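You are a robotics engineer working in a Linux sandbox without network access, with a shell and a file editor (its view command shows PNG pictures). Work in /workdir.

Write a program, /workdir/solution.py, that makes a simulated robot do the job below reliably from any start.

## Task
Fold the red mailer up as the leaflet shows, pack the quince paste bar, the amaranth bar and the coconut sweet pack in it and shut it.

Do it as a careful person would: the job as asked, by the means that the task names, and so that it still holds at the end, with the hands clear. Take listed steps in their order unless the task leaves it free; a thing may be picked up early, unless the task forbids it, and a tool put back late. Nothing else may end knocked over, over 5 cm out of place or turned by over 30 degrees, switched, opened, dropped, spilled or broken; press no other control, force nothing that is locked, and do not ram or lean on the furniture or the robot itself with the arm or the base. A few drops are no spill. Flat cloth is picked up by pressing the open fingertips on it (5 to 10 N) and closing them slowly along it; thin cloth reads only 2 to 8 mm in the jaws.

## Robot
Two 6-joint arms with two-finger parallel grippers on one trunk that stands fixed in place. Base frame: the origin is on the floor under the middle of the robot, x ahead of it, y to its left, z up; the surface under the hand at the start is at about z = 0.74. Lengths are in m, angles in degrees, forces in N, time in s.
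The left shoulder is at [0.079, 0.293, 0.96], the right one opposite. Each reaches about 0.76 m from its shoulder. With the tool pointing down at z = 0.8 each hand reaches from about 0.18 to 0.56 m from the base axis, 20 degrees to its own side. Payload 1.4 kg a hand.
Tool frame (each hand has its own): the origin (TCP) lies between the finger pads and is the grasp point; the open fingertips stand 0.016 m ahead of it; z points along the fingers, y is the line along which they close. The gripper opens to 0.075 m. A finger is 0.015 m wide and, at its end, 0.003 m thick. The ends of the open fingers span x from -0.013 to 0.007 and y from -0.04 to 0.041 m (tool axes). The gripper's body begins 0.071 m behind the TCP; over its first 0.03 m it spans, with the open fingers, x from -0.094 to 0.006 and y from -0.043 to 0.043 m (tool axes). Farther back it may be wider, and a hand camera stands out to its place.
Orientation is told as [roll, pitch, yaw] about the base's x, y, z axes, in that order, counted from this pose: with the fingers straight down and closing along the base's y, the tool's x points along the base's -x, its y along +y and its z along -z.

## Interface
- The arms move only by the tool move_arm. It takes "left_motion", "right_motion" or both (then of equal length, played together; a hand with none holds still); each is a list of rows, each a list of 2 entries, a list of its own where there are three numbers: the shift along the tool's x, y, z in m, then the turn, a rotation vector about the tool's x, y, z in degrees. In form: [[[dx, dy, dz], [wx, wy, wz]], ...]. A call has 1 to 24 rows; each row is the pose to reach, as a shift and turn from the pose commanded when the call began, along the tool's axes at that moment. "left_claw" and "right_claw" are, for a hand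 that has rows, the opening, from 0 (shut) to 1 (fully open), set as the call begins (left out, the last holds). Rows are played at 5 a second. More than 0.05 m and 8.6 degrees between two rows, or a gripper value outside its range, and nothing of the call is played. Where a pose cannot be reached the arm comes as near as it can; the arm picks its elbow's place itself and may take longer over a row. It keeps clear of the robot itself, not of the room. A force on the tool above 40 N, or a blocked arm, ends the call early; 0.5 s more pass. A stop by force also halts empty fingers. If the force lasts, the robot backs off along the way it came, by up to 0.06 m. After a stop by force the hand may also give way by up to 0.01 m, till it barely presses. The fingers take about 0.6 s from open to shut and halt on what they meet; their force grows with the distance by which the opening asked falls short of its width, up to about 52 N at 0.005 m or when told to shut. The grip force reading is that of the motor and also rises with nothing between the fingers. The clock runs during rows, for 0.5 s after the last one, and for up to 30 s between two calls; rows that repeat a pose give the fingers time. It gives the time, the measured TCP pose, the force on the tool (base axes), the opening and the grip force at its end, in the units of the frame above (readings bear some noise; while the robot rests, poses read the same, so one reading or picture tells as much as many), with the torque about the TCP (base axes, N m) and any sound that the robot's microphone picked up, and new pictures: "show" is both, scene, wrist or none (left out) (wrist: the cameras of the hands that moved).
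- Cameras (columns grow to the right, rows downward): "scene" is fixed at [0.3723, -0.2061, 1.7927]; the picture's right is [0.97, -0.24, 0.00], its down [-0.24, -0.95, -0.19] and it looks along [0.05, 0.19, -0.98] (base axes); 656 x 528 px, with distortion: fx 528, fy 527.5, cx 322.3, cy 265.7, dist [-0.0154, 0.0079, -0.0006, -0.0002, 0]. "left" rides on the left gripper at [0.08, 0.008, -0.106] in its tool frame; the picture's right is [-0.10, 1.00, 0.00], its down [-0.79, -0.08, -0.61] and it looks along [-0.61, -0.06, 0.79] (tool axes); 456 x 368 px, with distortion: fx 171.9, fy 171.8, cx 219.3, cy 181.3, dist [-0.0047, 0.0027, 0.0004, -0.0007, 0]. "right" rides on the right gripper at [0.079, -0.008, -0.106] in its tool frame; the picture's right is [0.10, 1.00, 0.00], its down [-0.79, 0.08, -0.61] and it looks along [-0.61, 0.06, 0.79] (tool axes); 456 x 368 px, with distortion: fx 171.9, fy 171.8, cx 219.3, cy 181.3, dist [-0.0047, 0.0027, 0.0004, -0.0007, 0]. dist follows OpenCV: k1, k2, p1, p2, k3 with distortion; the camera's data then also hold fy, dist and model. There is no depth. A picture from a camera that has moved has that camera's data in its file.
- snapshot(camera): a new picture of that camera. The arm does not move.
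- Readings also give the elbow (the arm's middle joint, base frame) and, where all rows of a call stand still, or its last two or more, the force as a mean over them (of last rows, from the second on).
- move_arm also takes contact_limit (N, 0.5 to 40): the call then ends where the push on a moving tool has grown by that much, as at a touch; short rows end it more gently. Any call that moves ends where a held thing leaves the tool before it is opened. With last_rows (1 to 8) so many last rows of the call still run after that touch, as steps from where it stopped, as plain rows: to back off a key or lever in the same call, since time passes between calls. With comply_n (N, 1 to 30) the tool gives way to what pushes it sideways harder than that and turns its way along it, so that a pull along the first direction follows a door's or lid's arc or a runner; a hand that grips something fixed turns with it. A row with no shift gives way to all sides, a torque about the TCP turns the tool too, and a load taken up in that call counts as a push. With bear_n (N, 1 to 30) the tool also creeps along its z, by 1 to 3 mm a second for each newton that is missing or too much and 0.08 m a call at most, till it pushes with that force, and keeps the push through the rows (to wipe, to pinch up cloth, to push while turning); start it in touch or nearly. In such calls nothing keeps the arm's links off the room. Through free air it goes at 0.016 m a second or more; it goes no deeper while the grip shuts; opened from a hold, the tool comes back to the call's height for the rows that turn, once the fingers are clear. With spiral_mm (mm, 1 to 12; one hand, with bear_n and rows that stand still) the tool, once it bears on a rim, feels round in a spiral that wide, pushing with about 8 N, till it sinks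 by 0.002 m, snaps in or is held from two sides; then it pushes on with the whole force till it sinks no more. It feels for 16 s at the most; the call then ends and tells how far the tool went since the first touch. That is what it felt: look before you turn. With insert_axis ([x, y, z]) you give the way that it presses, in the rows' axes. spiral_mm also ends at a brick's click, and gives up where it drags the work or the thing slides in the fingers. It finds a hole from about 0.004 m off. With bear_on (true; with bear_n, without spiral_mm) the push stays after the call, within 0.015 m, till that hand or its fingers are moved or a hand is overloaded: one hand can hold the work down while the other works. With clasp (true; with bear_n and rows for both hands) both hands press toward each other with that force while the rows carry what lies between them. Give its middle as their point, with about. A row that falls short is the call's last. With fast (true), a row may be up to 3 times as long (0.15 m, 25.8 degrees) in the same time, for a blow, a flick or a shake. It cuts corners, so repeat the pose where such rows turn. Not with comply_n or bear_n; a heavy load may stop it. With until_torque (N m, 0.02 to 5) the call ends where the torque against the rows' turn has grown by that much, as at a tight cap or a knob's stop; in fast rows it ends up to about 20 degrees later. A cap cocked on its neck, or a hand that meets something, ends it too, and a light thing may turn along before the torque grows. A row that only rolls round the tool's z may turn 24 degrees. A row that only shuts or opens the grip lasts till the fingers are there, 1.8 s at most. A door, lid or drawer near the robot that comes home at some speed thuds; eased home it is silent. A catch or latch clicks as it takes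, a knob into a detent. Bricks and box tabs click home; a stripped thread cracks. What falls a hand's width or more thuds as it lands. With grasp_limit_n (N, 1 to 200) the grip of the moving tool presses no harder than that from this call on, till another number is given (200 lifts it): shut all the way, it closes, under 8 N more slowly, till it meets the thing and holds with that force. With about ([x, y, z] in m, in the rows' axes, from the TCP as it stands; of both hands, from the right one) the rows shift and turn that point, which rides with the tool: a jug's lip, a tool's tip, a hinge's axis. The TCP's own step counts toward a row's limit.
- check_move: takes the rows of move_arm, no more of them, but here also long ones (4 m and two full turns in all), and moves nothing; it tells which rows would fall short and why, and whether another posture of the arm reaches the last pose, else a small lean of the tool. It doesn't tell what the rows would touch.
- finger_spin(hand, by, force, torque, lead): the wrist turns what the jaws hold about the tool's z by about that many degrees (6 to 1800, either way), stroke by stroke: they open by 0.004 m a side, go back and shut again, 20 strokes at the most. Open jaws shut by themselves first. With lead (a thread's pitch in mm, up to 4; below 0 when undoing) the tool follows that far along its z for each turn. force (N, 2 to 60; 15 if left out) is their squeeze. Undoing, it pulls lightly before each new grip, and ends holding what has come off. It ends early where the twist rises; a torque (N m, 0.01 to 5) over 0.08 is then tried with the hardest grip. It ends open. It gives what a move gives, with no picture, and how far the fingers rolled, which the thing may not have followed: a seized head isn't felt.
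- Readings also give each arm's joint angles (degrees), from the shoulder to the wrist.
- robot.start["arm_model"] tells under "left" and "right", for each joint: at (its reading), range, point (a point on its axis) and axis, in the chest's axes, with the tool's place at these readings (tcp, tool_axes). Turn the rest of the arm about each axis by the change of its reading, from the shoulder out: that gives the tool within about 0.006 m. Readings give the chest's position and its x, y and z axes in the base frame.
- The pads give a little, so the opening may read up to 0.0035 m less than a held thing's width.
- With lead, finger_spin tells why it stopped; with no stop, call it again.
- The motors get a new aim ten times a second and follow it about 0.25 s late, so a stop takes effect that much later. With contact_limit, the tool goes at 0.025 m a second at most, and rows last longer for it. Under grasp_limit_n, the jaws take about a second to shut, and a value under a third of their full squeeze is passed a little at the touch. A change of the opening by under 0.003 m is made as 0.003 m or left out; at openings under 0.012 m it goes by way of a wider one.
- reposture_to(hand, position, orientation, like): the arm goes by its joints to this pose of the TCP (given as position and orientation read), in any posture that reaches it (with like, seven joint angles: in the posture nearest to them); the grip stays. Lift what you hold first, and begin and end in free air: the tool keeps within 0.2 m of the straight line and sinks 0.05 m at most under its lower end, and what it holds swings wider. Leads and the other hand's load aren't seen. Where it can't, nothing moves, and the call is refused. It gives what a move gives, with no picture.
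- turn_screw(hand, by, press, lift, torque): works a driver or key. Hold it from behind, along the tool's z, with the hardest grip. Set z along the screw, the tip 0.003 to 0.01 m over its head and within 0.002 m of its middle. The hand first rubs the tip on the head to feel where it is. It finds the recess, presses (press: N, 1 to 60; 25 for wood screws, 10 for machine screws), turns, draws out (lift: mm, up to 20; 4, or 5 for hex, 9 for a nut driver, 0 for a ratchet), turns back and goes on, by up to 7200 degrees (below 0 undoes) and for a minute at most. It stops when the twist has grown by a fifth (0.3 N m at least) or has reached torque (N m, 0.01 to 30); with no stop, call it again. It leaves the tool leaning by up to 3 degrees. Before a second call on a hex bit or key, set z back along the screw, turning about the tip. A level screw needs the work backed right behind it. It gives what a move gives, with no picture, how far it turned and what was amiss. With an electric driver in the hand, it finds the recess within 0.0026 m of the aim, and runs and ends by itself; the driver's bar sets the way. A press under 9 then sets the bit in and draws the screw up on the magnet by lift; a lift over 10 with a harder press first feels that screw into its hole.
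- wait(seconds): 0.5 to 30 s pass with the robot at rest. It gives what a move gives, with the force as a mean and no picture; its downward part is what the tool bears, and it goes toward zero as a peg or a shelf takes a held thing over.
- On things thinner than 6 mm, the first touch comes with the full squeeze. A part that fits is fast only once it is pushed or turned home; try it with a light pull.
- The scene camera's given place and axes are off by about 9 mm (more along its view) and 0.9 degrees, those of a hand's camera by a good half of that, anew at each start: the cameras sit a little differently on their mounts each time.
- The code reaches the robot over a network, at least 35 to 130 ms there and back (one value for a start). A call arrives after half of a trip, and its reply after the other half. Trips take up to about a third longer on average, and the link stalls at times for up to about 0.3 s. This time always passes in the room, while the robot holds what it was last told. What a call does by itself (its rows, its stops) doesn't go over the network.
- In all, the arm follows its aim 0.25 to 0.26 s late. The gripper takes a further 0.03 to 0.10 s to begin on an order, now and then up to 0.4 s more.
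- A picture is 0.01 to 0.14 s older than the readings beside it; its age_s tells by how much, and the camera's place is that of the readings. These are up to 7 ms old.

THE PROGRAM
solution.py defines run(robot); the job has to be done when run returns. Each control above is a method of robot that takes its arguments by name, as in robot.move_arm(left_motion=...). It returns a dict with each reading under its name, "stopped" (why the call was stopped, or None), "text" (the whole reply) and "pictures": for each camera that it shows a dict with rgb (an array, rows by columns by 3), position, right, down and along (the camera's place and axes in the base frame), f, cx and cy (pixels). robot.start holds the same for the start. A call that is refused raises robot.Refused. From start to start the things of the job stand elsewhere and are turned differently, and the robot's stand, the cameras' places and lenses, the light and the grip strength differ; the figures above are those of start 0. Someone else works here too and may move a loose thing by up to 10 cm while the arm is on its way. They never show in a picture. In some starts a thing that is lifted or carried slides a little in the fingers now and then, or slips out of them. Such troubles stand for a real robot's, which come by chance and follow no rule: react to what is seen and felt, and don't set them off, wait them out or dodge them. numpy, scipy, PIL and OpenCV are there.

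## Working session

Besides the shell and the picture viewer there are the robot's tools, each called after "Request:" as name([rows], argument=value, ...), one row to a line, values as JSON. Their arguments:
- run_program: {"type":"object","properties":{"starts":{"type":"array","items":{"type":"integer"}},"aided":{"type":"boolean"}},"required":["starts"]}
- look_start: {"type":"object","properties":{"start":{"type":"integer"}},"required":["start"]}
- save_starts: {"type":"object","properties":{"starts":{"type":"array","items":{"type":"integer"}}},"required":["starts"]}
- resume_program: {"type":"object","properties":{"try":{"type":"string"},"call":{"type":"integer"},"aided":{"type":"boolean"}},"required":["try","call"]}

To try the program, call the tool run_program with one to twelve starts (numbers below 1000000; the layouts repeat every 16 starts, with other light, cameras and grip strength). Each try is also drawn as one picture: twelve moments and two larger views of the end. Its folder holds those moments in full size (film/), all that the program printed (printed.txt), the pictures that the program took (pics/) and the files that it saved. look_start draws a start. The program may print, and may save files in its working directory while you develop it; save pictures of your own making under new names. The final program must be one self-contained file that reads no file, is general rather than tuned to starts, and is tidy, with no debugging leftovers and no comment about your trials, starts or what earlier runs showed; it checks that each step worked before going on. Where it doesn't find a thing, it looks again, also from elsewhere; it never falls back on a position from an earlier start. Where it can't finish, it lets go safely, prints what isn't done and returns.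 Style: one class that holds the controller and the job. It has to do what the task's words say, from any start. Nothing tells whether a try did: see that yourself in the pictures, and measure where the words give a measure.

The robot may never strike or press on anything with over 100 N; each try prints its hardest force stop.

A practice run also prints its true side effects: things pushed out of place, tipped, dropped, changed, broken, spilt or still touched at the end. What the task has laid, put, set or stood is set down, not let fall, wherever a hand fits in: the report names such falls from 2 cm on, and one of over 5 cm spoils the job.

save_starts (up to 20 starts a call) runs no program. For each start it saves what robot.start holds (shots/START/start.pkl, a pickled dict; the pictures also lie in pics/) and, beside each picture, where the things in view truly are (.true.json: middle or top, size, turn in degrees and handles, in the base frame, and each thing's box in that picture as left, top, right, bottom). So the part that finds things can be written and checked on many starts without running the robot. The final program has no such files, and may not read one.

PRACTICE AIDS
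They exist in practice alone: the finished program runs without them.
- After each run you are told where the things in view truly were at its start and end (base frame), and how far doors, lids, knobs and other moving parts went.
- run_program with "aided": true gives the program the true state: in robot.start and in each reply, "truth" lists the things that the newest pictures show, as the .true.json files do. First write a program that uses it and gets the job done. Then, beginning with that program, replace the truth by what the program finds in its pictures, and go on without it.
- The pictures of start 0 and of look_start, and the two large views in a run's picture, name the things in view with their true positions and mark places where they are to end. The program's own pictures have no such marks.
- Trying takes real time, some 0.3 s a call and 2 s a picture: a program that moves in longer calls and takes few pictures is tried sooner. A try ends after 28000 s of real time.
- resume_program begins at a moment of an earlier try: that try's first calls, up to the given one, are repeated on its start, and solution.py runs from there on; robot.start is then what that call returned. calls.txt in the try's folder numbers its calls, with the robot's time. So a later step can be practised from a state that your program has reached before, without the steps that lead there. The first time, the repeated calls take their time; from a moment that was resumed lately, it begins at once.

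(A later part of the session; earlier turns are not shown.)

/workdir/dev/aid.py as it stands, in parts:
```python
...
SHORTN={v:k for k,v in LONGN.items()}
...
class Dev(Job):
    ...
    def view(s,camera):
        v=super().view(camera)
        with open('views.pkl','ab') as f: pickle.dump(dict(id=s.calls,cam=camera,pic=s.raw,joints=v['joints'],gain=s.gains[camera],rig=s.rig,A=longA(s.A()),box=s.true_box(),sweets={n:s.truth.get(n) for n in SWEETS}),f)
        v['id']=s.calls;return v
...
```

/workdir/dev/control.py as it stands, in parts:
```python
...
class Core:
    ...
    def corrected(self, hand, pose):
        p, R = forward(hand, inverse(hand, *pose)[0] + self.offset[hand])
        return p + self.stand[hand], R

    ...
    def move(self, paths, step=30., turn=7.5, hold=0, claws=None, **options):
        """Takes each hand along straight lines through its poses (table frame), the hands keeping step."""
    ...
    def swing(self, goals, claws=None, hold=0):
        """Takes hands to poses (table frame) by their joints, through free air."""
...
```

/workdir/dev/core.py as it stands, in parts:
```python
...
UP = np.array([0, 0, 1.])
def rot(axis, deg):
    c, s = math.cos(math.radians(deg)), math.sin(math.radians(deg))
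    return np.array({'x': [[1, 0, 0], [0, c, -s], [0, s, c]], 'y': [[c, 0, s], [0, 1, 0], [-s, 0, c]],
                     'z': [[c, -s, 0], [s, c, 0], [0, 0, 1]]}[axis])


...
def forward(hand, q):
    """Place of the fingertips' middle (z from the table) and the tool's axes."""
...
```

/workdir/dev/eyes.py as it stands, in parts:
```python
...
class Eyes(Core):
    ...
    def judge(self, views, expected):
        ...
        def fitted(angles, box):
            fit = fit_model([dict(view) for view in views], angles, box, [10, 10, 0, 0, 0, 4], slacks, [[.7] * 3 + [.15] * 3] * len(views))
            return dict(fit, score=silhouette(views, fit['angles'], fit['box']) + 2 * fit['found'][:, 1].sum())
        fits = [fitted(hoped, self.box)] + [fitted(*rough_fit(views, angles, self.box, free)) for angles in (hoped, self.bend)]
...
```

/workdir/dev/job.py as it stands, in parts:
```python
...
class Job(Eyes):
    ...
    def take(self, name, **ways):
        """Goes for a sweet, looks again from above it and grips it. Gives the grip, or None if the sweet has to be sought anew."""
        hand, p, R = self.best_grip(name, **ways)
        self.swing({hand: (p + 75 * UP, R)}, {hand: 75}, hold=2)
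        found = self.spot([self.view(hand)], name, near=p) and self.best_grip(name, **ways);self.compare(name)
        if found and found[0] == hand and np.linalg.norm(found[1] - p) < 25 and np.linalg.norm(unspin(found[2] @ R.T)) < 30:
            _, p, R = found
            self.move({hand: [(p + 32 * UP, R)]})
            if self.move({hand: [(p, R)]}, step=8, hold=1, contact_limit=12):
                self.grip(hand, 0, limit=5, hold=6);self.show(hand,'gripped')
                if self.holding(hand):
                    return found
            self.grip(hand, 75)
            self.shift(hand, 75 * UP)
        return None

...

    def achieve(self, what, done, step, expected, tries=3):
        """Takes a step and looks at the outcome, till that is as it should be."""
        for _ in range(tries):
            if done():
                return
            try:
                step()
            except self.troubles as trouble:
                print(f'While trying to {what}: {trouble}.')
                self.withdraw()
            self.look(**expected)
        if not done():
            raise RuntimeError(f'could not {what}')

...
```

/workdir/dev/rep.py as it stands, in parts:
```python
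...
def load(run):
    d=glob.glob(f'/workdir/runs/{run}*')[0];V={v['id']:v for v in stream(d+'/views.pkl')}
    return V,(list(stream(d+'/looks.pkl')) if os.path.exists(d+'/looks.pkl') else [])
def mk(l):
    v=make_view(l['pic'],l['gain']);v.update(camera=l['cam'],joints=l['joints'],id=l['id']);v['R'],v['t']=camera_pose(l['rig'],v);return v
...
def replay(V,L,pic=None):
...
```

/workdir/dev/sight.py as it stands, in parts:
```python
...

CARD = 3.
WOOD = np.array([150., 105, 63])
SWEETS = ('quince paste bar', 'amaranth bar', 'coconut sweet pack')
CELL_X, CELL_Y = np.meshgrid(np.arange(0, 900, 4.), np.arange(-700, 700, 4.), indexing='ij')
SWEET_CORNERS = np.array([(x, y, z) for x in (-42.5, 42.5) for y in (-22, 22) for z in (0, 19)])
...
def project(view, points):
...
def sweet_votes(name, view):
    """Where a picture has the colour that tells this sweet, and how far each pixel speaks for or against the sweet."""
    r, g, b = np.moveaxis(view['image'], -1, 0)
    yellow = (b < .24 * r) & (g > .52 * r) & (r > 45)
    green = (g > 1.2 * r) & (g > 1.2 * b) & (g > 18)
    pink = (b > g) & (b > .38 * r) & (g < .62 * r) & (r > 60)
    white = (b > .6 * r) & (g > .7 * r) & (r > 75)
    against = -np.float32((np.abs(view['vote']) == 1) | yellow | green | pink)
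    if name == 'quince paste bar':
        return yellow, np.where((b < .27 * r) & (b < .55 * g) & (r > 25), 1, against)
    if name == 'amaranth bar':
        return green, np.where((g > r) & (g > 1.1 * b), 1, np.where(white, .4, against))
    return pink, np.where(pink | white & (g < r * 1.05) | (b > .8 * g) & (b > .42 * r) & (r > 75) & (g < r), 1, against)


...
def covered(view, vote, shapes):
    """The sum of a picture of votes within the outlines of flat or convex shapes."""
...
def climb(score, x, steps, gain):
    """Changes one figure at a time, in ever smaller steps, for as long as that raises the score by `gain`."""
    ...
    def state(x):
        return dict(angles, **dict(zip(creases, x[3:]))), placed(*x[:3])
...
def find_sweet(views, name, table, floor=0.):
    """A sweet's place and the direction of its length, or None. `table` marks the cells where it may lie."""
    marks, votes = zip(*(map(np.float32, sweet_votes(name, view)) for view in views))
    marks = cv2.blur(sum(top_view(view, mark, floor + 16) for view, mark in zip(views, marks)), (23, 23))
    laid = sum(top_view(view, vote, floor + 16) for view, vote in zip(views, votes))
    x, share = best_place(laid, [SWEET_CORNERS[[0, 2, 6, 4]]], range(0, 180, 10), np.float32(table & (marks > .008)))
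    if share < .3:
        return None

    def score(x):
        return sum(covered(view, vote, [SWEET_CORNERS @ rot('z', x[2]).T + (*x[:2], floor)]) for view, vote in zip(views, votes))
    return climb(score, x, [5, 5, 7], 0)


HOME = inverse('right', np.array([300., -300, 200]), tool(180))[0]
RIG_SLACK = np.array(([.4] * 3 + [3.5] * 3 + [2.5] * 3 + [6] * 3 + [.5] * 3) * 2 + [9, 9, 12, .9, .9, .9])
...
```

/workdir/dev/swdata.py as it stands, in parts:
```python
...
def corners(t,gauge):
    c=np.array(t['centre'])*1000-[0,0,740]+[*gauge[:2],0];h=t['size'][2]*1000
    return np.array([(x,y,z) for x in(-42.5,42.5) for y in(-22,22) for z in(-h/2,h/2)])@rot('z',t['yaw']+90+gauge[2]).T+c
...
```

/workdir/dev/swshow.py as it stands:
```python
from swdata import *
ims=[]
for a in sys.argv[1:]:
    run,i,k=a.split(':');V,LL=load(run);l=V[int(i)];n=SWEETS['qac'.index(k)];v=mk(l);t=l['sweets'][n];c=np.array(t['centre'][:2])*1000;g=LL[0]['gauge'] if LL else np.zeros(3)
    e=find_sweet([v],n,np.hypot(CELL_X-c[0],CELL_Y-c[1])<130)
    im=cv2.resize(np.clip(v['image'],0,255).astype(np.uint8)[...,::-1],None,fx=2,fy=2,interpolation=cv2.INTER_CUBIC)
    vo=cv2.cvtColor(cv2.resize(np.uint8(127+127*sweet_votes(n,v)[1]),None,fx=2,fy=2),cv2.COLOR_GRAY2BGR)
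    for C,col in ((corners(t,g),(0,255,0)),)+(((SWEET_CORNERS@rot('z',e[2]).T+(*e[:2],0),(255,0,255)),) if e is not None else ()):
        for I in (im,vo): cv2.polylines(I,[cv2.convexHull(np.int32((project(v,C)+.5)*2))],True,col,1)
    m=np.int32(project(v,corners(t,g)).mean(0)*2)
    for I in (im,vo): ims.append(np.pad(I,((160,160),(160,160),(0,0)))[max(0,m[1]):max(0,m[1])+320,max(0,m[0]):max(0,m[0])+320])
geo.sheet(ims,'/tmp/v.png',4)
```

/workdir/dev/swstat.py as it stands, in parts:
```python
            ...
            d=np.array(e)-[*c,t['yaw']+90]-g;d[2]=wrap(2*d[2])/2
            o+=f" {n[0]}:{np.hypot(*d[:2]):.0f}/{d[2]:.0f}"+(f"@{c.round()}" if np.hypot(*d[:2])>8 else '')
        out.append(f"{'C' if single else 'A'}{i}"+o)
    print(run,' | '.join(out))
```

Request:
resume_program(try="074_start4", call=221, aided=true)

```text
start 4: the program ran to its end; ended at 361 s after 18 calls; force stops 0; side effects: none; picture: runs/078_start4/film.png
truly, at the start (base frame, m): red mailer middle [0.508, 0.201, 0.741], turned -162.0 degrees; quince paste bar middle [0.399, 0.447, 0.75], turned 147.0 degrees; red mailer inside top [0.509, 0.197, 0.743], turned -162.0 degrees; amaranth bar middle [0.631, 0.394, 0.749], turned -125.0 degrees; coconut sweet pack middle [0.408, -0.181, 0.749], turned 136.0 degrees; red mailer right front ear middle [0.366, 0.246, 0.741], turned to -0.0 degrees (shut 90.0, open 0.0); red mailer right inner wall middle [0.326, 0.141, 0.741], turned to 0.0 degrees (shut 90.0, open 0.0); red mailer right back ear middle [0.42, 0.081, 0.741], turned to 0.0 degrees (shut 90.0, open 0.0); red mailer right wall top middle [0.356, 0.151, 0.741], turned to 0.0 degrees (shut 90.0, open 0.0); red mailer right lid wing middle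 [0.46, 0.0, 0.741], turned to 0.0 degrees (shut 90.0, open 0.0); red mailer right outer wall middle [0.387, 0.161, 0.741], turned to -0.0 degrees (shut 90.0, open 0.0); red mailer front wall middle [0.481, 0.284, 0.741], turned to 0.0 degrees (shut 90.0, open 0.0); red mailer back wall middle [0.536, 0.117, 0.741], turned to -0.0 degrees (shut 90.0, open 0.0); red mailer lid middle [0.562, 0.035, 0.741], turned to -0.0 degrees (shut 90.0, open 0.0); red mailer tuck flap middle [0.588, -0.044, 0.741], turned to -0.0 degrees (shut 90.0, open 0.0); red mailer left front ear middle [0.596, 0.321, 0.741], turned to -0.0 degrees (shut 90.0, open 0.0)
truly, at the end (base frame, m): red mailer middle [0.393, 0.008, 0.741], turned -91.0 degrees; quince paste bar middle [0.394, -0.042, 0.753], turned 87.0 degrees; red mailer inside top [0.397, 0.008, 0.743], turned -91.0 degrees; amaranth bar middle [0.631, 0.394, 0.749], turned -125.0 degrees; red mailer right lid wing middle [0.465, -0.102, 0.857], turned to 0.5 degrees (shut 90.0, open 0.0); red mailer right wall top middle [0.391, -0.088, 0.8], turned to 81.2 degrees (shut 90.0, open 0.0); red mailer right outer wall middle [0.391, -0.091, 0.771], turned to 89.6 degrees (shut 90.0, open 0.0); red mailer right inner wall middle [0.391, -0.084, 0.772], turned to 98.0 degrees (shut 90.0, open 0.0); red mailer tuck flap middle [0.465, 0.006, 0.932], turned to 49.4 degrees (shut 90.0, open 0.0); red mailer left lid wing middle [0.468, 0.115, 0.857], turned to 0.5 degrees (shut 90.0, open 0.0); red mailer front wall middle [0.334, 0.008, 0.77], turned to 89.3 degrees (shut 90.0, open 0.0); red mailer lid middle [0.466, 0.006, 0.855], turned to -12.8 degrees (shut 90.0, open 0.0); mailer leaflet middle [0.898, 0.18, 0.873], turned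 -85.0 degrees; red mailer back wall middle [0.452, 0.007, 0.771], turned to 89.0 degrees (shut 90.0, open 0.0); red mailer left wall top middle [0.394, 0.103, 0.8], turned to 80.8 degrees (shut 90.0, open 0.0); red mailer left outer wall middle [0.394, 0.106, 0.771], turned to 89.6 degrees (shut 90.0, open 0.0)
truly, parts that move: red mailer right front ear turns from 90 (shut) to 0 (open) degrees: -0 at the start, -14.2 to 139 on the way, 89.5 at the end; red mailer right inner wall turns from 90 (shut) to 0 (open) degrees: 0 at the start, -0.1 to 109.8 on the way, 98 at the end; red mailer right back ear turns from 90 (shut) to 0 (open) degrees: 0 at the start, -78.9 to 129.9 on the way, 89.5 at the end; red mailer right wall top turns from 90 (shut) to 0 (open) degrees: 0 at the start, -0.1 to 98.6 on the way, 81.2 at the end; red mailer right lid wing turns from 90 (shut) to 0 (open) degrees: 0 at the start, 0 to 0.5 on the way, 0.5 at the end; red mailer right outer wall turns from 90 (shut) to 0 (open) degrees: -0 at the start, -0.5 to 90.5 on the way, 89.6 at the end; red mailer front wall turns from 90 (shut) to 0 (open) degrees: 0 at the start, 0 to 141.6 on the way, 89.3 at the end; red mailer back wall turns from 90 (shut) to 0 (open) degrees: -0 at the start, -0.1 to 162.1 on the way, 89 at the end
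resumed 0.2 221
a 345.9 [-13.4  70.7  30.3  59.7  63.6 -43.4] [-13.4, 70.6, 0.0, 30.4, 59.7, 63.6, -43.4] [-48.  23.]
b 347.1 [-13.4  70.4  31.1  58.8  63.7 -43.3] [-13.4, 70.6, 0.0, 30.7, 59.0, 63.6, -43.4] [5. 4.]
c 349.8 [-13.4  70.7  30.6  59.1  63.7 -43.4] [-13.4, 70.8, 0.0, 30.4, 59.2, 63.6, -43.4] [5. 2.]
a 351.2 [-16.6  56.2  57.   46.2  62.5 -45.8] [-16.6, 56.2, 0.0, 57.0, 46.2, 62.4, -45.8] [54. -6.]
b 352.4 [-16.6  56.2  57.   47.   62.4 -46.2] [-16.6, 56.2, 0.0, 57.0, 47.0, 62.4, -46.2] [-1.  1.]
c 355.1 [-16.6  56.2  56.9  47.   62.4 -46.2] [-16.6, 56.2, 0.0, 56.9, 47.0, 62.4, -46.2] [-1.  1.]
a 356.5 [-13.4  69.7  32.1  58.2  63.7 -43.2] [-13.4, 69.8, 0.0, 31.9, 58.3, 63.7, -43.2] [-31.  14.]
b 357.7 [-13.4  69.6  32.5  57.8  63.7 -43.2] [-13.4, 69.7, 0.0, 32.3, 57.9, 63.7, -43.2] [4. 2.]
c 360.5 [-13.4  69.6  32.6  57.7  63.7 -43.2] [-13.4, 69.7, 0.0, 32.3, 57.8, 63.7, -43.2] [4. 2.]
```

```bash
cd /workdir && cat > solution.py <<'E'
import sys
sys.path.insert(0,'/workdir/dev')
from aid import *
def run(robot):
    b=Dev(robot);n='amaranth bar'
    def snap():
        v=b.view('left');e=find_sweet([v],n,np.hypot(CELL_X-631,CELL_Y-394)<130);t=b.truth[n]
        return f" {e is not None and (e[:2]-np.array(t['centre'][:2])*1000).round()} {b.raw['age_s']}"
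    A,B,C=[-13.6,69.3,32.9,57.4,63.8,-43.1],[-16.8,56.,57.4,46.8,62.3,-46.1],[-20,48.,72,40,61,-49]
    for q,how in ((A,'s2'),(B,'s2'),(C,'s2'),(B,'s2'),(A,'s4'),(B,'s4'),(A,'m'),(B,'m')):
        pose=b.corrected('left',forward('left',np.array(q)))
        if how=='m': b.move({'left':[pose]},hold=2)
        else: b.swing({'left':pose},{'left':75},hold=int(how[1]))
        print(how,b.state['t'],b.state['left_joint angles'][1:5],snap(),snap(),snap())
E
```

```text
(no output)
```

Request:
resume_program(try="074_start4", call=221, aided=true)

```text
start 4: the program ran to its end; ended at 359 s after 32 calls; force stops 0; side effects: none; picture: runs/079_start4/film.png
truly, at the start (base frame, m): red mailer middle [0.508, 0.201, 0.741], turned -162.0 degrees; quince paste bar middle [0.399, 0.447, 0.75], turned 147.0 degrees; red mailer inside top [0.509, 0.197, 0.743], turned -162.0 degrees; amaranth bar middle [0.631, 0.394, 0.749], turned -125.0 degrees; coconut sweet pack middle [0.408, -0.181, 0.749], turned 136.0 degrees; red mailer right front ear middle [0.366, 0.246, 0.741], turned to -0.0 degrees (shut 90.0, open 0.0); red mailer right inner wall middle [0.326, 0.141, 0.741], turned to 0.0 degrees (shut 90.0, open 0.0); red mailer right back ear middle [0.42, 0.081, 0.741], turned to 0.0 degrees (shut 90.0, open 0.0); red mailer right wall top middle [0.356, 0.151, 0.741], turned to 0.0 degrees (shut 90.0, open 0.0); red mailer right lid wing middle [0.46, 0.0, 0.741], turned to 0.0 degrees (shut 90.0, open 0.0); red mailer right outer wall middle [0.387, 0.161, 0.741], turned to -0.0 degrees (shut 90.0, open 0.0); red mailer front wall middle [0.481, 0.284, 0.741], turned to 0.0 degrees (shut 90.0, open 0.0); red mailer back wall middle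 [0.536, 0.117, 0.741], turned to -0.0 degrees (shut 90.0, open 0.0); red mailer lid middle [0.562, 0.035, 0.741], turned to -0.0 degrees (shut 90.0, open 0.0); red mailer tuck flap middle [0.588, -0.044, 0.741], turned to -0.0 degrees (shut 90.0, open 0.0); red mailer left front ear middle [0.596, 0.321, 0.741], turned to -0.0 degrees (shut 90.0, open 0.0)
truly, at the end (base frame, m): red mailer middle [0.393, 0.008, 0.741], turned -91.0 degrees; quince paste bar middle [0.394, -0.042, 0.753], turned 87.0 degrees; red mailer inside top [0.397, 0.008, 0.743], turned -91.0 degrees; amaranth bar middle [0.631, 0.394, 0.749], turned -125.0 degrees; red mailer right lid wing middle [0.465, -0.102, 0.857], turned to 0.5 degrees (shut 90.0, open 0.0); red mailer right wall top middle [0.391, -0.088, 0.8], turned to 81.2 degrees (shut 90.0, open 0.0); red mailer right outer wall middle [0.391, -0.091, 0.771], turned to 89.6 degrees (shut 90.0, open 0.0); red mailer right inner wall middle [0.391, -0.084, 0.772], turned to 98.0 degrees (shut 90.0, open 0.0); red mailer tuck flap middle [0.465, 0.006, 0.932], turned to 49.4 degrees (shut 90.0, open 0.0); red mailer left lid wing middle [0.468, 0.115, 0.857], turned to 0.5 degrees (shut 90.0, open 0.0); red mailer front wall middle [0.334, 0.008, 0.77], turned to 89.3 degrees (shut 90.0, open 0.0); red mailer lid middle [0.466, 0.006, 0.855], turned to -12.8 degrees (shut 90.0, open 0.0); red mailer back wall middle [0.452, 0.007, 0.771], turned to 89.0 degrees (shut 90.0, open 0.0); red mailer left wall top middle [0.394, 0.103, 0.8], turned to 80.8 degrees (shut 90.0, open 0.0); red mailer left outer wall middle [0.394, 0.106, 0.771], turned to 89.6 degrees (shut 90.0, open 0.0); red mailer left inner wall middle [0.394, 0.099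, 0.772], turned to 98.4 degrees (shut 90.0, open 0.0)
truly, parts that move: red mailer right front ear turns from 90 (shut) to 0 (open) degrees: -0 at the start, -0 to -0 on the way, -0 at the end; red mailer right inner wall turns from 90 (shut) to 0 (open) degrees: 0 at the start, 0 to 98 on the way, 98 at the end; red mailer right back ear turns from 90 (shut) to 0 (open) degrees: 0 at the start, 0 to 89.5 on the way, 89.5 at the end; red mailer right wall top turns from 90 (shut) to 0 (open) degrees: 0 at the start, 0 to 81.2 on the way, 81.2 at the end; red mailer right lid wing turns from 90 (shut) to 0 (open) degrees: 0 at the start, 0 to 0.5 on the way, 0.5 at the end; red mailer right outer wall turns from 90 (shut) to 0 (open) degrees: -0 at the start, -0 to 89.6 on the way, 89.6 at the end; red mailer front wall turns from 90 (shut) to 0 (open) degrees: 0 at the start, 0 to 89.3 on the way, 89.3 at the end; red mailer back wall turns from 90 (shut) to 0 (open) degrees: -0 at the start, -0 to 89 on the way, 89 at the end
resumed 0.2 221
s2 345.9 [70.6, 0.0, 30.4, 59.7]  [-49.  23.] 0.028  [-39.  19.] 0.021  [-34.  19.] 0.015
s2 347.6 [56.0, 0.0, 57.4, 46.2]  [42. -6.] 0.034  [30. -2.] 0.038  [18. -1.] 0.021
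s2 349.2 [48.4, 0.0, 71.7, 40.0]  [-1.  2.] 0.03  [-1.  2.] 0.024  [-1.  2.] 0.017
s2 350.9 [56.3, 0.0, 56.8, 47.1]  [-1.  5.] 0.023  [-1.  5.] 0.04  [-1.  2.] 0.023
s4 352.9 [70.8, 0.0, 30.3, 59.1]  [-12.   5.] 0.033  [-6.  4.] 0.017  [1. 5.] 0.044
s4 355.0 [55.8, 0.0, 58.1, 46.0]  [22. -2.] 0.02  [10.  1.] 0.024  [0. 1.] 0.017
m 356.9 [70.1, 0.0, 32.0, 57.9]  [-14.   4.] 0.026  [-7.  4.] 0.02  [1. 4.] 0.024
m 358.7 [56.0, 0.0, 57.5, 46.2]  [23. -1.] 0.033  [12.  1.] 0.017  [ 2. -0.] 0.033
```

```bash
cd /workdir/dev && python - <<'E'
s=open('sight.py').read()
old=s[s.index("    def score(x):\n        return sum(covered(view, vote, [SWEET"):s.index("    return climb(score, x, [5, 5, 7], 0)")]
s=s.replace(old,'''    def score(x):
        body = SWEET_CORNERS @ rot('z', x[2]).T + (*x[:2], floor)
        return sum(covered(view, vote, [body[1::2]]) + covered(view, side, [body]) for view, vote, side in zip(views, votes, sides))
    sides = [np.maximum(vote, -.1) for vote in votes]
''')
open('sight.py','w').write(s)
s=open('job.py').read()
s=s.replace("self.swing({hand: (p + 75 * UP, R)}, {hand: 75}, hold=2)","self.swing({hand: (p + 75 * UP, R)}, {hand: 75}, hold=8)")
open('job.py','w').write(s)
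E
cat > jtest.py <<'E'
"""replays looks, also as if the step had done nothing; dumps the hypotheses' figures"""
from rep import *
out=[]
for run in sys.argv[1].split(','):
    V,LL=load(run)
    for k,L in enumerate(LL):
        T=V[L['ids'][-1]];cases=[('done',dict(L,bend=dict(V[LL[k-1]['ids'][-1]]['A'],tuck=L['bend']['tuck'],lid=L['bend']['lid']) if k else L['bend']))]
        cases[0][1]['bend'].update({n:L['bend'][n] for n in L.get('locked',())})
        if k+1<len(LL) and LL[k+1]['expected'] and LL[k+1]['expected']!=L['expected']:
            N=LL[k+1];cases.append(('none',dict(N,ids=L['ids'],locked=L.get('locked',set()),bend=dict(T['A'],tuck=N['bend']['tuck'],lid=N['bend']['lid'])) if 'locked' in L else None))
        for tag,C in cases:
            if not C or not C['expected']: continue
            o,b,fit,T=replay(V,C);ks=[n for n in C['expected'] if n not in b.locked and n!='tuck' or C['expected'].keys()=={'tuck'}]
            if not ks: continue
            H=[(max(abs(f['angles'][n]-T['A'][n]) for n in ks),f['score']-2*f['found'][:,1].sum(),f['found'][:,1].sum(),len(f['found']),{SHORTN[n]:round(f['angles'][n]) for n in ks}) for f in b.fits]
            out.append((run,L['ids'][0],tag,H,{SHORTN[n]:round(T['A'][n]) for n in ks}))
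pickle.dump(out,open(sys.argv[2],'wb'))
E
(python jtest.py 071_start10,071_start2,071_start7,074_start4 /tmp/j1.pkl > /tmp/a.txt 2>&1; python swstat.py > /tmp/b.txt 2>&1) & python jtest.py 074_start5,074_start6,074_start8,077_start5 /tmp/j2.pkl; wait; cat /tmp/a.txt /tmp/b.txt; python - <<'E'
import pickle
for run,i,tag,H,T in pickle.load(open('/tmp/j1.pkl','rb'))+pickle.load(open('/tmp/j2.pkl','rb')):
    good=[h for h in H if h[0]<12];bad=[h for h in H if h[0]>=12]
    if not bad: continue
    sc=lambda h:h[1]+2*h[2]
    b=max(bad,key=sc)
    if not good: print(run,i,tag,'NO GOOD',T,[h[4] for h in H]);continue
    g=max(good,key=sc)
    print(run[-2:],i,tag,T,'bad',b[4],f'sil {g[1]-b[1]:.0f} found {g[2]-b[2]:.0f} missed {g[3]-g[2]-b[3]+b[2]:.0f}')
E
```

```text
069 A312 q:2/0 a:5/-1 c:2/1 | C314 q:15/-2@[512. 441.] | A329 a:6/-1 c:2/-0 | C331 a:17/-1@[419. 377.] | A346 c:2/1 | C348 c:11/-0@[ 439. -391.]
071_start10 A20 q:7/1 a:2/0 c:1/2 | C22 c:1/2 | A33 q:6/-1 a:3/-1 c:4/-0 | C256 q:17/1@[374. 519.] | C262 q:13/5@[373. 519.] | C275 a:13/1@[271. 369.] | A287 a:7/1 c:5/-0 | C289 a:15/2@[386. 269.] | C302 c:14/-0@[ 408. -380.]
071_start2 A20 q:3/-1 a:3/-3 c:1/-2 | C22 a:6/-1 | A33 q:3/-1 a:9/-1@[414. 380.] c:1/-2 | C35 q:6/2 | C44 c:1/-0 | A55 q:4/1 a:9/1@[414. 380.] c:1/2
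071_start7 A20 q:1/3 a:5/-1 c:7/1 | C22 c:9/1@[ 400. -289.] | A26 q:2/3 a:4/-1 c:6/-1 | C28 c:9/1@[ 400. -289.] | A32 q:1/6 a:5/-1 c:8/-3 | C34 c:9/1@[ 400. -289.] | A45 q:1/3 a:4/-6 c:4/1 | C260 q:12/-0@[263. 486.] | C270 q:12/1@[263. 486.] | C280 q:13/1@[263. 486.] | C290 q:13/-0@[263. 486.] | C300 q:12/-0@[263. 486.]
074_start4 A20 q:5/-0 a:5/2 c:6/0 | C22 c:3/0 | A33 q:6/-0 a:4/-5 c:8/2@[ 404. -378.] | C213 q:11/1@[399. 447.] | C226 a:40/0@[631. 394.] | C232 a:10/-2@[631. 394.] | C238 a:25/5@[631. 394.] | C251 c:8/-2 | A259 c:7/2 | C261 c:7/-2 | A269 c:8/2@[ 404. -378.] | C271 c:9/-2@[ 404. -378.] | A279 c:8/0@[ 404. -378.] | C281 c:7/-2 | A289 c:10/2@[ 404. -378.] | C291 c:7/2
074_start5 A20 q:4/1 a:10/-2@[476. 407.] c:6/2 | C22 c:6/-1 | A31 q:6/-0 a:6/-0 c:NONE[ 268. -292.] | A35 q:5/-2 a:6/-0 c:NONE[ 268. -292.] | A47 q:5/1 a:8/-2@[476. 407.] c:6/1 | C49 c:3/-2 | A60 q:5/1 a:10/1@[476. 407.] c:5/4
074_start6 A20 q:5/-2 a:6/-4 c:4/-2 | C22 a:11/-1@[428. 212.] | A33 q:4/0 a:5/2 c:4/-0 | C35 q:12/1@[540. 263.] | A46 q:6/-1 a:6/-2 c:4/1 | C238 q:9/-5@[509. 439.] | C251 a:10/-0@[415. 377.] | C264 c:8/1
074_start8 A20 q:9/2@[378. 181.] a:3/1 c:3/-1 | C22 a:14/0@[422. 346.] | A33 q:10/0@[378. 181.] a:4/-2 c:3/-1 | C35 q:12/-2@[378. 181.] | A46 q:9/1@[514. 439.] a:4/-0 c:3/1 | C249 q:13/-4@[514. 439.] | A262 q:10/-1@[510. 437.] a:4/2 c:4/1 | C264 q:13/0@[510. 437.] | C277 a:15/0@[419. 377.] | C290 c:8/-1
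10 133 none {'B': 0, 'L': 0, 'lbe': 0, 'rbe': 0} bad {'B': 86, 'L': -3, 'lbe': -47, 'rbe': -43} sil 7784 found 347 missed -274
10 147 done {'B': 96, 'L': -14, 'lbe': -45, 'rbe': -45} bad {'B': 76, 'L': 14, 'lbe': -26, 'rbe': 39} sil 228 found 146 missed -105
10 147 none {'F': 14} bad {'F': 91} sil 1856 found 103 missed -234
10 171 none {'rfe': 0, 'rbe': -45} bad {'rfe': 99, 'rbe': 101} sil 141 found 96 missed -88
10 185 done {'rfe': 75, 'rbe': 72} bad {'rfe': -2, 'rbe': -141} sil 29 found 42 missed -30
10 185 none {'lfe': 0, 'lbe': -45} bad {'lfe': 87, 'lbe': 61} sil 248 found 85 missed -21
10 199 done {'lfe': 76, 'lbe': 74} bad {'lfe': -4, 'lbe': -146} sil -15 found 0 missed -26
10 311 none {'rw': 0} bad {'rw': 93} sil 311 found 55 missed -79
10 322 none {'lw': 0} bad {'lw': 126} sil 376 found 30 missed -84
10 343 none {'L': -14} bad {'L': 44} sil 2237 found 328 missed -128
10 355 none {'L': 39} bad {'L': 87} sil 279 found 262 missed -78
t2 159 none {'B': 0, 'L': 0, 'lbe': 0, 'rbe': 0} bad {'B': 99, 'L': -19, 'lbe': -36, 'rbe': -49} sil 7928 found 341 missed -258
t2 172 done {'B': 96, 'L': -12, 'lbe': -45, 'rbe': -45} bad {'B': 77, 'L': 18, 'lbe': -23, 'rbe': -5} sil 111 found 136 missed -61
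t2 172 none {'F': 14} bad {'F': 84} sil 2581 found 113 missed -212
t2 196 none {'rfe': 0, 'rbe': -45} bad {'rfe': 85, 'rbe': 73} sil 172 found 63 missed -71
t2 210 done {'rfe': 75, 'rbe': 73} bad {'rfe': 10, 'rbe': -144} sil 10 found 41 missed -25
t2 210 none {'lfe': 0, 'lbe': -45} bad {'lfe': 101, 'lbe': 155} sil 168 found 50 missed -105
t2 224 done {'lfe': 78, 'lbe': 74} bad {'lfe': 15, 'lbe': -144} sil 16 found 40 missed -43
t7 137 none {'B': 0, 'L': 0, 'lbe': 0, 'rbe': 0} bad {'B': 96, 'L': -15, 'lbe': -43, 'rbe': -45} sil 6346 found 352 missed -269
t7 151 done {'B': 97, 'L': -12, 'lbe': -45, 'rbe': -45} bad {'B': 95, 'L': -10, 'lbe': -44, 'rbe': 40} sil 36 found 24 missed -28
t7 151 none {'F': 19} bad {'F': 74} sil 1336 found 99 missed -208
t7 175 none {'rfe': -1, 'rbe': -45} bad {'rfe': 87, 'rbe': 71} sil 191 found 69 missed -82
t7 189 done {'rfe': 76, 'rbe': 75} bad {'rfe': 1, 'rbe': -141} sil -9 found 45 missed -36
t7 189 none {'lfe': 0, 'lbe': -45} bad {'lfe': 99, 'lbe': 70} sil 193 found 78 missed -90
t7 203 done {'lfe': 74, 'lbe': 73} bad {'lfe': 1, 'lbe': -141} sil -14 found 31 missed -38
t4 86 none {'B': 0, 'L': 0, 'lbe': 0, 'rbe': 1} bad {'B': 98, 'L': -23, 'lbe': -41, 'rbe': -45} sil 8674 found 328 missed -284
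t4 101 done {'B': 97, 'L': -12, 'lbe': -45, 'rbe': -45} bad {'B': 86, 'L': 7, 'lbe': -42, 'rbe': 31} sil 77 found 104 missed -39
t4 101 none {'F': 12} bad {'F': 69} sil 1614 found 107 missed -137
t4 125 none {'rfe': -1, 'rbe': -45} bad {'rfe': 83, 'rbe': 70} sil 152 found 59 missed -72
t4 139 done {'rfe': 77, 'rbe': 72} bad {'rfe': 60, 'rbe': -138} sil 40 found 34 missed -49
t4 139 none {'lfe': 0, 'lbe': -44} bad {'lfe': 91, 'lbe': 157} sil 204 found 54 missed -61
t4 153 done {'lfe': 76, 'lbe': 73} bad {'lfe': 91, 'lbe': 75} sil -10 found 26 missed -22
t4 153 none {'ro': 0, 'rt': 0, 'ri': 0} bad {'ro': -8, 'rt': 13, 'ri': 2} sil -9 found -5 missed 0
t4 180 none {'lo': 0, 'lt': 0, 'li': 0} bad {'lo': 46, 'lt': 68, 'li': 56} sil 1611 found 132 missed -108
t5 157 none {'B': 0, 'L': 0, 'lbe': 0, 'rbe': 0} bad {'B': 110, 'L': -10, 'lbe': -49, 'rbe': -38} sil 6405 found 319 missed -304
t5 171 done {'B': 25, 'L': 84, 'lbe': 0, 'rbe': 0} bad {'B': 75, 'L': -18, 'lbe': -13, 'rbe': -27} sil 522 found 189 missed -127
t5 184 done {'B': 25, 'L': 84, 'lbe': 0, 'rbe': 0} bad {'B': 94, 'L': -39, 'lbe': -13, 'rbe': -33} sil 507 found 207 missed -137
t5 197 done {'B': 25, 'L': 84, 'lbe': 0, 'rbe': 0} bad {'B': 92, 'L': -35, 'lbe': -15, 'rbe': -34} sil 548 found 189 missed -125
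t6 108 none {'B': 0, 'L': 0, 'lbe': 0, 'rbe': 0} bad {'B': 97, 'L': -28, 'lbe': -41, 'rbe': -40} sil 8375 found 331 missed -283
t6 122 done {'B': 97, 'L': -11, 'lbe': -45, 'rbe': -45} bad {'B': 79, 'L': 15, 'lbe': 36, 'rbe': -40} sil 67 found 146 missed -77
t6 122 none {'F': 8} bad {'F': 48} sil 1163 found 115 missed -121
t6 146 none {'rfe': 0, 'rbe': -45} bad {'rfe': 95, 'rbe': 72} sil 162 found 49 missed -65
t6 160 done {'rfe': 73, 'rbe': 73} bad {'rfe': 89, 'rbe': 74} sil -13 found 30 missed -25
t6 160 none {'lfe': 0, 'lbe': -45} bad {'lfe': 85, 'lbe': 74} sil 204 found 83 missed -73
t6 174 done {'lfe': 74, 'lbe': 75} bad {'lfe': 0, 'lbe': -142} sil -17 found 32 missed -25
t6 174 none {'ro': 0, 'rt': 0, 'ri': 0} bad {'ro': 20, 'rt': 73, 'ri': 59} sil 1383 found 86 missed -115
t6 203 none {'lo': 0, 'lt': 0, 'li': 0} bad {'lo': 22, 'lt': 72, 'li': 60} sil 1488 found 87 missed -113
t6 282 none {'rw': 0} bad {'rw': 103} sil 267 found 59 missed -77
t6 293 none {'lw': 0} bad {'lw': 130} sil 289 found 36 missed -86
t6 314 none {'L': -13} bad {'L': 46} sil 2140 found 408 missed -145
t6 326 none {'L': 38} bad {'L': 88} sil 316 found 293 missed -81
t8 99 none {'B': 0, 'L': 0, 'lbe': 0, 'rbe': 0} bad {'B': 105, 'L': -2, 'lbe': -46, 'rbe': -46} sil 10068 found 350 missed -307
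t8 113 done {'B': 98, 'L': -6, 'lbe': -45, 'rbe': -45} bad {'B': 82, 'L': 20, 'lbe': 30, 'rbe': -40} sil 72 found 138 missed -70
t8 113 none {'F': 7} bad {'F': 80} sil 1989 found 118 missed -150
t8 137 none {'rfe': 0, 'rbe': -45} bad {'rfe': 87, 'rbe': 111} sil 182 found 3 missed 5
t8 151 done {'rfe': 74, 'rbe': 71} bad {'rfe': -2, 'rbe': -140} sil 36 found 36 missed -34
t8 151 none {'lfe': 0, 'lbe': -44} bad {'lfe': 84, 'lbe': 67} sil 301 found 90 missed -76
t8 165 done {'lfe': 76, 'lbe': 74} bad {'lfe': -2, 'lbe': -145} sil 17 found -6 missed -26
t8 193 none {'ro': 0, 'rt': 0, 'ri': 0} bad {'ro': 34, 'rt': 69, 'ri': 56} sil 1653 found 126 missed -189
t8 219 none {'lo': 0, 'lt': 0, 'li': 0} bad {'lo': 24, 'lt': 73, 'li': 59} sil 1781 found 95 missed -120
t8 299 none {'rw': 0} bad {'rw': 127} sil 337 found 35 missed -77
t8 310 none {'lw': 0} bad {'lw': 134} sil 330 found 45 missed -93
t8 331 none {'L': -5} bad {'L': 27} sil 1715 found 338 missed -172
t8 343 none {'L': 40} bad {'L': 88} sil 315 found 259 missed -71
t8 356 done {'L': 40} bad {'L': 90} sil 1227 found 382 missed -85
t8 372 done {'L': 40} bad {'L': 90} sil 1265 found 428 missed -94
t8 388 done {'L': 40} bad {'L': 76} sil 1273 found 437 missed -86
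t5 171 done {'B': 96, 'L': -14, 'lbe': -45, 'rbe': -45} bad {'B': 77, 'L': 14, 'lbe': 55, 'rbe': -36} sil 86 found 174 missed -109
t5 171 none {'F': 19} bad {'F': 37} sil 548 found 65 missed -109
```

```bash
cd /workdir/dev && python - <<'E'
s=open('sight.py').read()
a=s.index("    def score(x):\n        body = SWEET");b=s.index("HOME = inverse")
s=s[:a]+'''    def score(x, shape):
        return sum(covered(view, vote, [shape @ rot('z', x[2]).T + (*x[:2], floor)]) for view, vote in zip(views, votes))
    whole, top = SWEET_CORNERS, SWEET_CORNERS[1::2]  # a side in the shade may look like the table
    fits = [(climb(lambda x: score(x, shape), x, [5, 5, 7], 0), shape) for shape in (whole, top)]
    return max(fits, key=lambda fit: score(*fit))[0]


'''+s[b:]
open('sight.py','w').write(s)
s=open('eyes.py').read()
s=s.replace("+ 2 * fit['found'][:, 1].sum())","+ 4 * (fit['found'][:, 1] - .5).sum())")
open('eyes.py','w').write(s)
E
sed -i "s/f\['score'\]-2\*f\['found'\]\[:,1\].sum()/f['score']-4*(f['found'][:,1]-.5).sum()/" jtest.py
python swstat.py; python swshow.py 074_start5:31:c >/dev/null 2>&1; python - <<'E'
from swdata import *
V,LL=load('074_start5')
ims=[]
for i in (29,30,31):
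    v=mk(V[i]);im=np.clip(v['image'],0,255).astype(np.uint8)[...,::-1].copy();cv2.polylines(im,[cv2.convexHull(np.int32(project(v,corners(V[i]['sweets'][SWEETS[2]],np.zeros(3)))))],True,(0,255,0),1);ims.append(cv2.resize(im,(600,484)))
cv2.imwrite('/tmp/v.png',np.hstack(ims))
E
grep -v '^   >#' ../runs/074_start5/log.txt | head -20 | cut -c1-150
```

```text
069 A312 q:1/-1 a:5/-1 c:2/1 | C314 q:2/-2 | A329 a:3/-1 c:3/-0 | C331 a:4/-1 | A346 c:3/-0 | C348 c:2/-0
071_start10 A20 q:3/-1 a:2/0 c:1/-2 | C22 c:1/2 | A33 q:9/-1@[411. 464.] a:2/0 c:3/-0 | C256 q:3/1 | C262 q:13/-0@[373. 519.] | C275 a:4/1 | A287 a:4/-1 c:0/-0 | C289 a:3/1 | C302 c:3/-0
071_start2 A20 q:2/1 a:1/-1 c:1/-0 | C22 a:5/1 | A33 q:3/-1 a:10/-1@[414. 380.] c:0/1 | C35 q:9/-0@[678. 136.] | C44 c:5/1 | A55 q:2/4 a:9/1@[414. 380.] c:1/-0
071_start7 A20 q:1/3 a:4/-1 c:5/1 | C22 c:6/1 | A26 q:1/1 a:4/-1 c:4/1 | C28 c:6/-1 | A32 q:1/-1 a:4/-1 c:6/3 | C34 c:6/1 | A45 q:1/3 a:3/1 c:3/-0 | C260 q:13/-0@[263. 486.] | C270 q:12/1@[263. 486.] | C280 q:13/1@[263. 486.] | C290 q:13/-0@[263. 486.] | C300 q:12/-0@[263. 486.]
074_start4 A20 q:3/-0 a:1/0 c:2/-1 | C22 c:3/0 | A33 q:3/-0 a:2/2 c:8/2@[ 404. -378.] | C213 q:11/1@[399. 447.] | C226 a:41/0@[631. 394.] | C232 a:1/-2 | C238 a:25/5@[631. 394.] | C251 c:8/-2 | A259 c:7/2 | C261 c:9/-2@[ 404. -378.] | A269 c:8/2@[ 404. -378.] | C271 c:9/-2@[ 404. -378.] | A279 c:9/2@[ 404. -378.] | C281 c:9/2@[ 404. -378.] | A289 c:10/2@[ 404. -378.] | C291 c:7/2
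074_start5 A20 q:2/-0 a:7/1 c:5/1 | C22 c:8/2 | A31 q:6/-0 a:2/1 c:NONE[ 268. -292.] | A35 q:2/-0 a:2/1 c:NONE[ 268. -292.] | A47 q:4/1 a:7/2 c:6/1 | C49 c:3/-2 | A60 q:4/1 a:7/1 c:3/-1
074_start6 A20 q:3/0 a:3/-4 c:4/-2 | C22 a:4/1 | A33 q:3/-2 a:4/-0 c:4/-2 | C35 q:2/-2 | A46 q:9/-1@[509. 439.] a:4/-0 c:5/1 | C238 q:5/-3 | C251 a:3/-0 | C264 c:9/-0@[ 398. -410.]
074_start8 A20 q:4/0 a:1/1 c:3/1 | C22 a:2/0 | A33 q:1/0 a:3/4 c:3/1 | C35 q:2/0 | A46 q:14/1@[514. 439.] a:2/1 c:3/-1 | C249 q:1/-2 | A262 q:14/2@[510. 437.] a:2/0 c:4/-1 | C264 q:2/2 | C277 a:3/0 | C290 c:5/-1
adjust True 11 / 11 worst [5.2 6.1] touch [] gauge [ 0.5 -0.2  0.5] 5s
coc [ 345. -318.   75.] err [-1. -6.  1.]
flat [452.  76.  72.] err [-2.  2.  2.]
stroke 9 9 [-12. -93.   0.] 0
flat [436. -24.  72.] err [-1. -4. -1.]
stroke 8 20 [4. 7. 0.] -72
flat [428. -20.  52.] err [0. 1. 2.]
stroke 14 16 [  3. -14.   0.] -52
flat [408. -56.  16.] err [-1.  2.  1.]
stroke 7 7 [-5.  3.  0.] -16
flat [380. -52.  -4.] err [-1. -1.  1.]
adjust True 11 / 11 worst [5.5 5.9] touch [0.4 0.9 1.2 0.3 0.7 0.1 0.2 1.4] gauge [ 1.3 -0.9  0.5] 3s
== start the flaps @117 t=146
look F=7 T=5 [378. -50.  -5.] err [-0.  1. -0.] 0.93 1s
look F=19 T=4 [375. -46.  -5.] err [-1.  1. -0.] 0.94 1s
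look F=19 T=23 [373. -52.  -5.] err [-1.  0. -0.] 0.93 1s
== raise the back wall @156 t=207
look B=25(22) L=84 T=-44(3) lbe=0 rbe=0 [374. -47.  -5.] err [-1. -0. -0.] 0.85 1s
look B=25 L=84 T=-44(3) lbe=0 rbe=0 [375. -42.  -5.] err [-1. -0. -0.] 0.84 1s
look B=25 L=84 T=-44(3) lbe=0 rbe=0 [375. -37.  -5.] err [-1. -0. -0.] 0.85 1s
```

View /tmp/v.png

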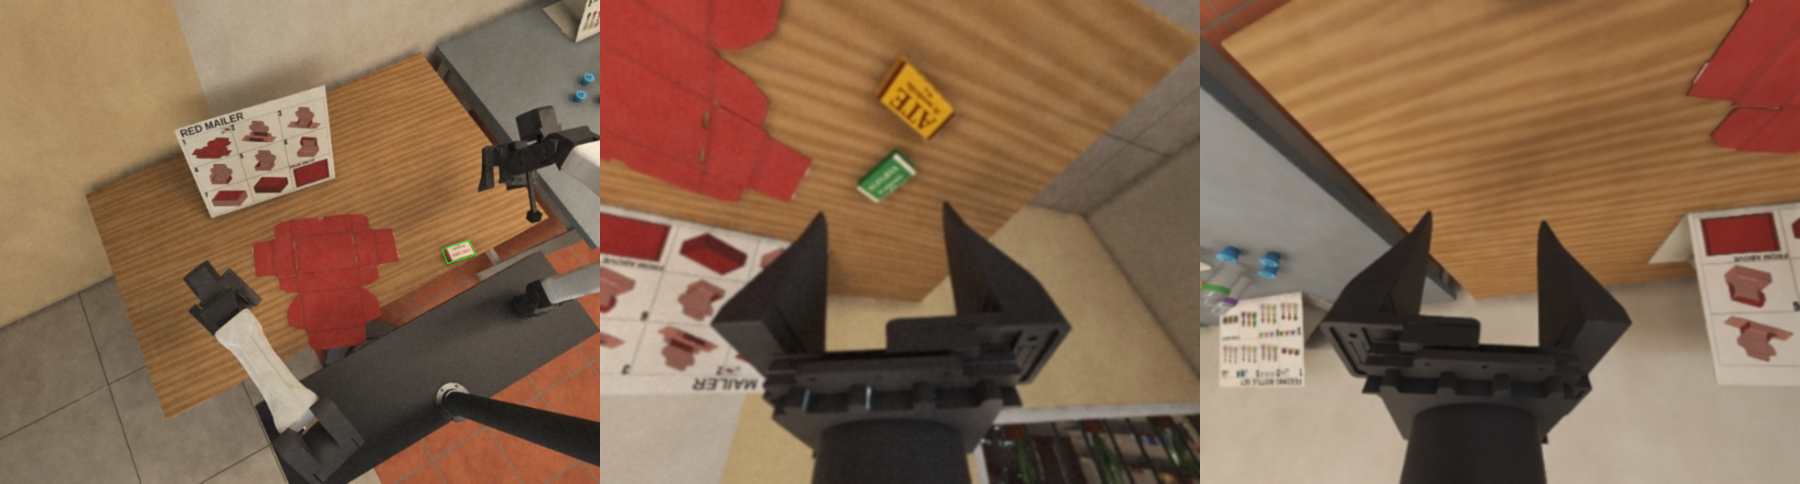

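```bash
cd /workdir/dev && python - <<'E'
s=open('sight.py').read()
s=s.replace("    return max(fits, key=lambda fit: score(*fit))[0]\n","    DBG.append([(f[0],score(*f)) for f in fits])\n    return fits[0][0]\n").replace("CARD = 3.\n","CARD = 3.\nDBG=[]\n")
open('sight.py','w').write(s)
s=open('swstat.py').read()
s=s.replace("""            o+=f" {n[0]}:""","""            d2=DBG[-1][1][0][:2]-c-g[:2]
            if n[0]=='c': print(run[-2:],i,single,'%.0f %.0f %.2f'%(np.hypot(*d[:2]),np.hypot(*d2),DBG[-1][1][1]/DBG[-1][0][1]),end=' | ')
            o+=f" {n[0]}:""").replace("    print(run,' | '.join(out))","")
exec(s)
E
```

```text
69 312 False 2 6 0.93 | 69 329 False 3 6 0.92 | 69 346 False 3 6 0.94 | 69 348 True 2 12 0.96 | 10 20 False 1 1 1.01 | 10 22 True 13 1 1.08 | 10 33 False 3 7 0.94 | 10 287 False 0 5 0.94 | 10 302 True 3 14 0.99 | t2 20 False 1 7 0.87 | t2 33 False 0 8 0.86 | t2 44 True 5 8 0.96 | t2 55 False 1 3 0.92 | t7 20 False 5 9 0.92 | t7 22 True 6 9 0.95 | t7 26 False 4 8 0.93 | t7 28 True 6 9 0.96 | t7 32 False 6 9 0.94 | t7 34 True 6 9 0.95 | t7 45 False 3 7 0.92 | t4 20 False 2 6 0.97 | t4 22 True 11 3 1.08 | t4 33 False 3 8 1.04 | t4 251 True 2 8 1.05 | t4 259 False 3 7 1.02 | t4 261 True 3 9 1.03 | t4 269 False 4 8 1.05 | t4 271 True 3 9 1.02 | t4 279 False 3 9 1.05 | t4 281 True 3 9 1.03 | t4 289 False 5 10 1.05 | t4 291 True 3 7 1.01 | t5 20 False 5 7 0.99 | t5 22 True 2 8 1.07 | t5 47 False 6 6 1.00 | t5 49 True 3 3 1.03 | t5 60 False 3 5 0.94 | t6 20 False 4 7 0.93 | t6 33 False 4 8 0.93 | t6 46 False 5 7 0.94 | t6 264 True 2 9 1.00 | t8 20 False 3 3 0.98 | t8 33 False 3 3 0.98 | t8 46 False 3 3 0.98 | t8 262 False 4 4 0.98 | t8 290 True 5 14 0.96 | 
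```

```bash
cd /workdir/dev && python - <<'E'
s=open('sight.py').read().replace("DBG=[]\n","")
a=s.index("    def score(x, shape):");b=s.index("HOME = inverse")
s=s[:a]+'''    def score(x):
        body = SWEET_CORNERS @ rot('z', x[2]).T + (*x[:2], floor)
        return sum(covered(view, vote - doubt, [body]) + covered(view, doubt, [body[1::2]]) for view, vote, doubt in zip(views, votes, doubts))
    doubts = [.8 * np.minimum(vote, 0) for vote in votes]  # these count on the top alone: a side in the shade may look like the table
    return climb(score, x, [5, 5, 7], 0)


'''+s[b:]
s=s.replace("pink = (b > g) & (b > .38 * r) & (g < .62 * r) & (r > 60)","pink = (b > .96 * g) & (b > .38 * r) & (g < .68 * r) & (r > 60)")
open('sight.py','w').write(s)
E
python swstat.py
```

```text
069 A312 q:3/0 a:5/-1 c:2/1 | C314 q:6/-2 | A329 a:4/-1 c:3/-0 | C331 a:7/1 | A346 c:3/-0 | C348 c:3/-0
071_start10 A20 q:5/3 a:2/0 c:1/0 | C22 c:7/-2 | A33 q:4/5 a:2/0 c:3/-0 | C256 q:4/5 | C262 q:7/3 | C275 a:4/1 | A287 a:4/-1 c:4/2 | C289 a:4/-1 | C302 c:6/-0
071_start2 A20 q:3/-1 a:3/-3 c:1/-2 | C22 a:2/-1 | A33 q:1/1 a:4/-3 c:2/-0 | C35 q:8/-0 | C44 c:4/-0 | A55 q:2/-3 a:6/1 c:1/-0
071_start7 A20 q:2/3 a:2/-1 c:6/1 | C22 c:5/1 | A26 q:1/4 a:2/-1 c:6/1 | C28 c:5/-1 | A32 q:2/6 a:2/-1 c:6/-1 | C34 c:5/1 | A45 q:3/-1 a:3/1 c:3/-0 | C260 q:8/-0 | C270 q:9/-0@[263. 486.] | C280 q:10/-1@[263. 486.] | C290 q:4/-0 | C300 q:11/1@[263. 486.]
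074_start4 A20 q:4/-2 a:1/-2 c:6/0 | C22 c:1/0 | A33 q:4/-0 a:3/0 c:4/2 | C213 q:5/1 | C226 a:41/0@[631. 394.] | C232 a:7/-2 | C238 a:24/-6@[631. 394.] | C251 c:2/2 | A259 c:6/2 | C261 c:2/2 | A269 c:6/2 | C271 c:5/2 | A279 c:5/2 | C281 c:5/-2 | A289 c:5/0 | C291 c:5/2
074_start5 A20 q:4/1 a:7/1 c:5/-1 | C22 c:2/1 | A31 q:3/1 a:5/1 c:2/-2 | A35 q:3/1 a:5/1 c:2/-2 | A47 q:4/1 a:6/-3 c:6/1 | C49 c:2/-2 | A60 q:4/-0 a:7/-2 c:3/1
074_start6 A20 q:1/2 a:4/-1 c:4/1 | C22 a:3/1 | A33 q:1/4 a:4/-0 c:4/-0 | C35 q:3/-0 | A46 q:2/-1 a:4/3 c:4/-0 | C238 q:5/-1 | C251 a:3/-0 | C264 c:8/1
074_start8 A20 q:4/0 a:1/-1 c:3/-1 | C22 a:4/0 | A33 q:4/0 a:3/4 c:3/-1 | C35 q:2/0 | A46 q:7/1 a:4/3 c:3/-1 | C249 q:1/-2 | A262 q:8/2 a:3/-2 c:5/-1 | C264 q:1/2 | C277 a:3/0 | C290 c:6/-1
```

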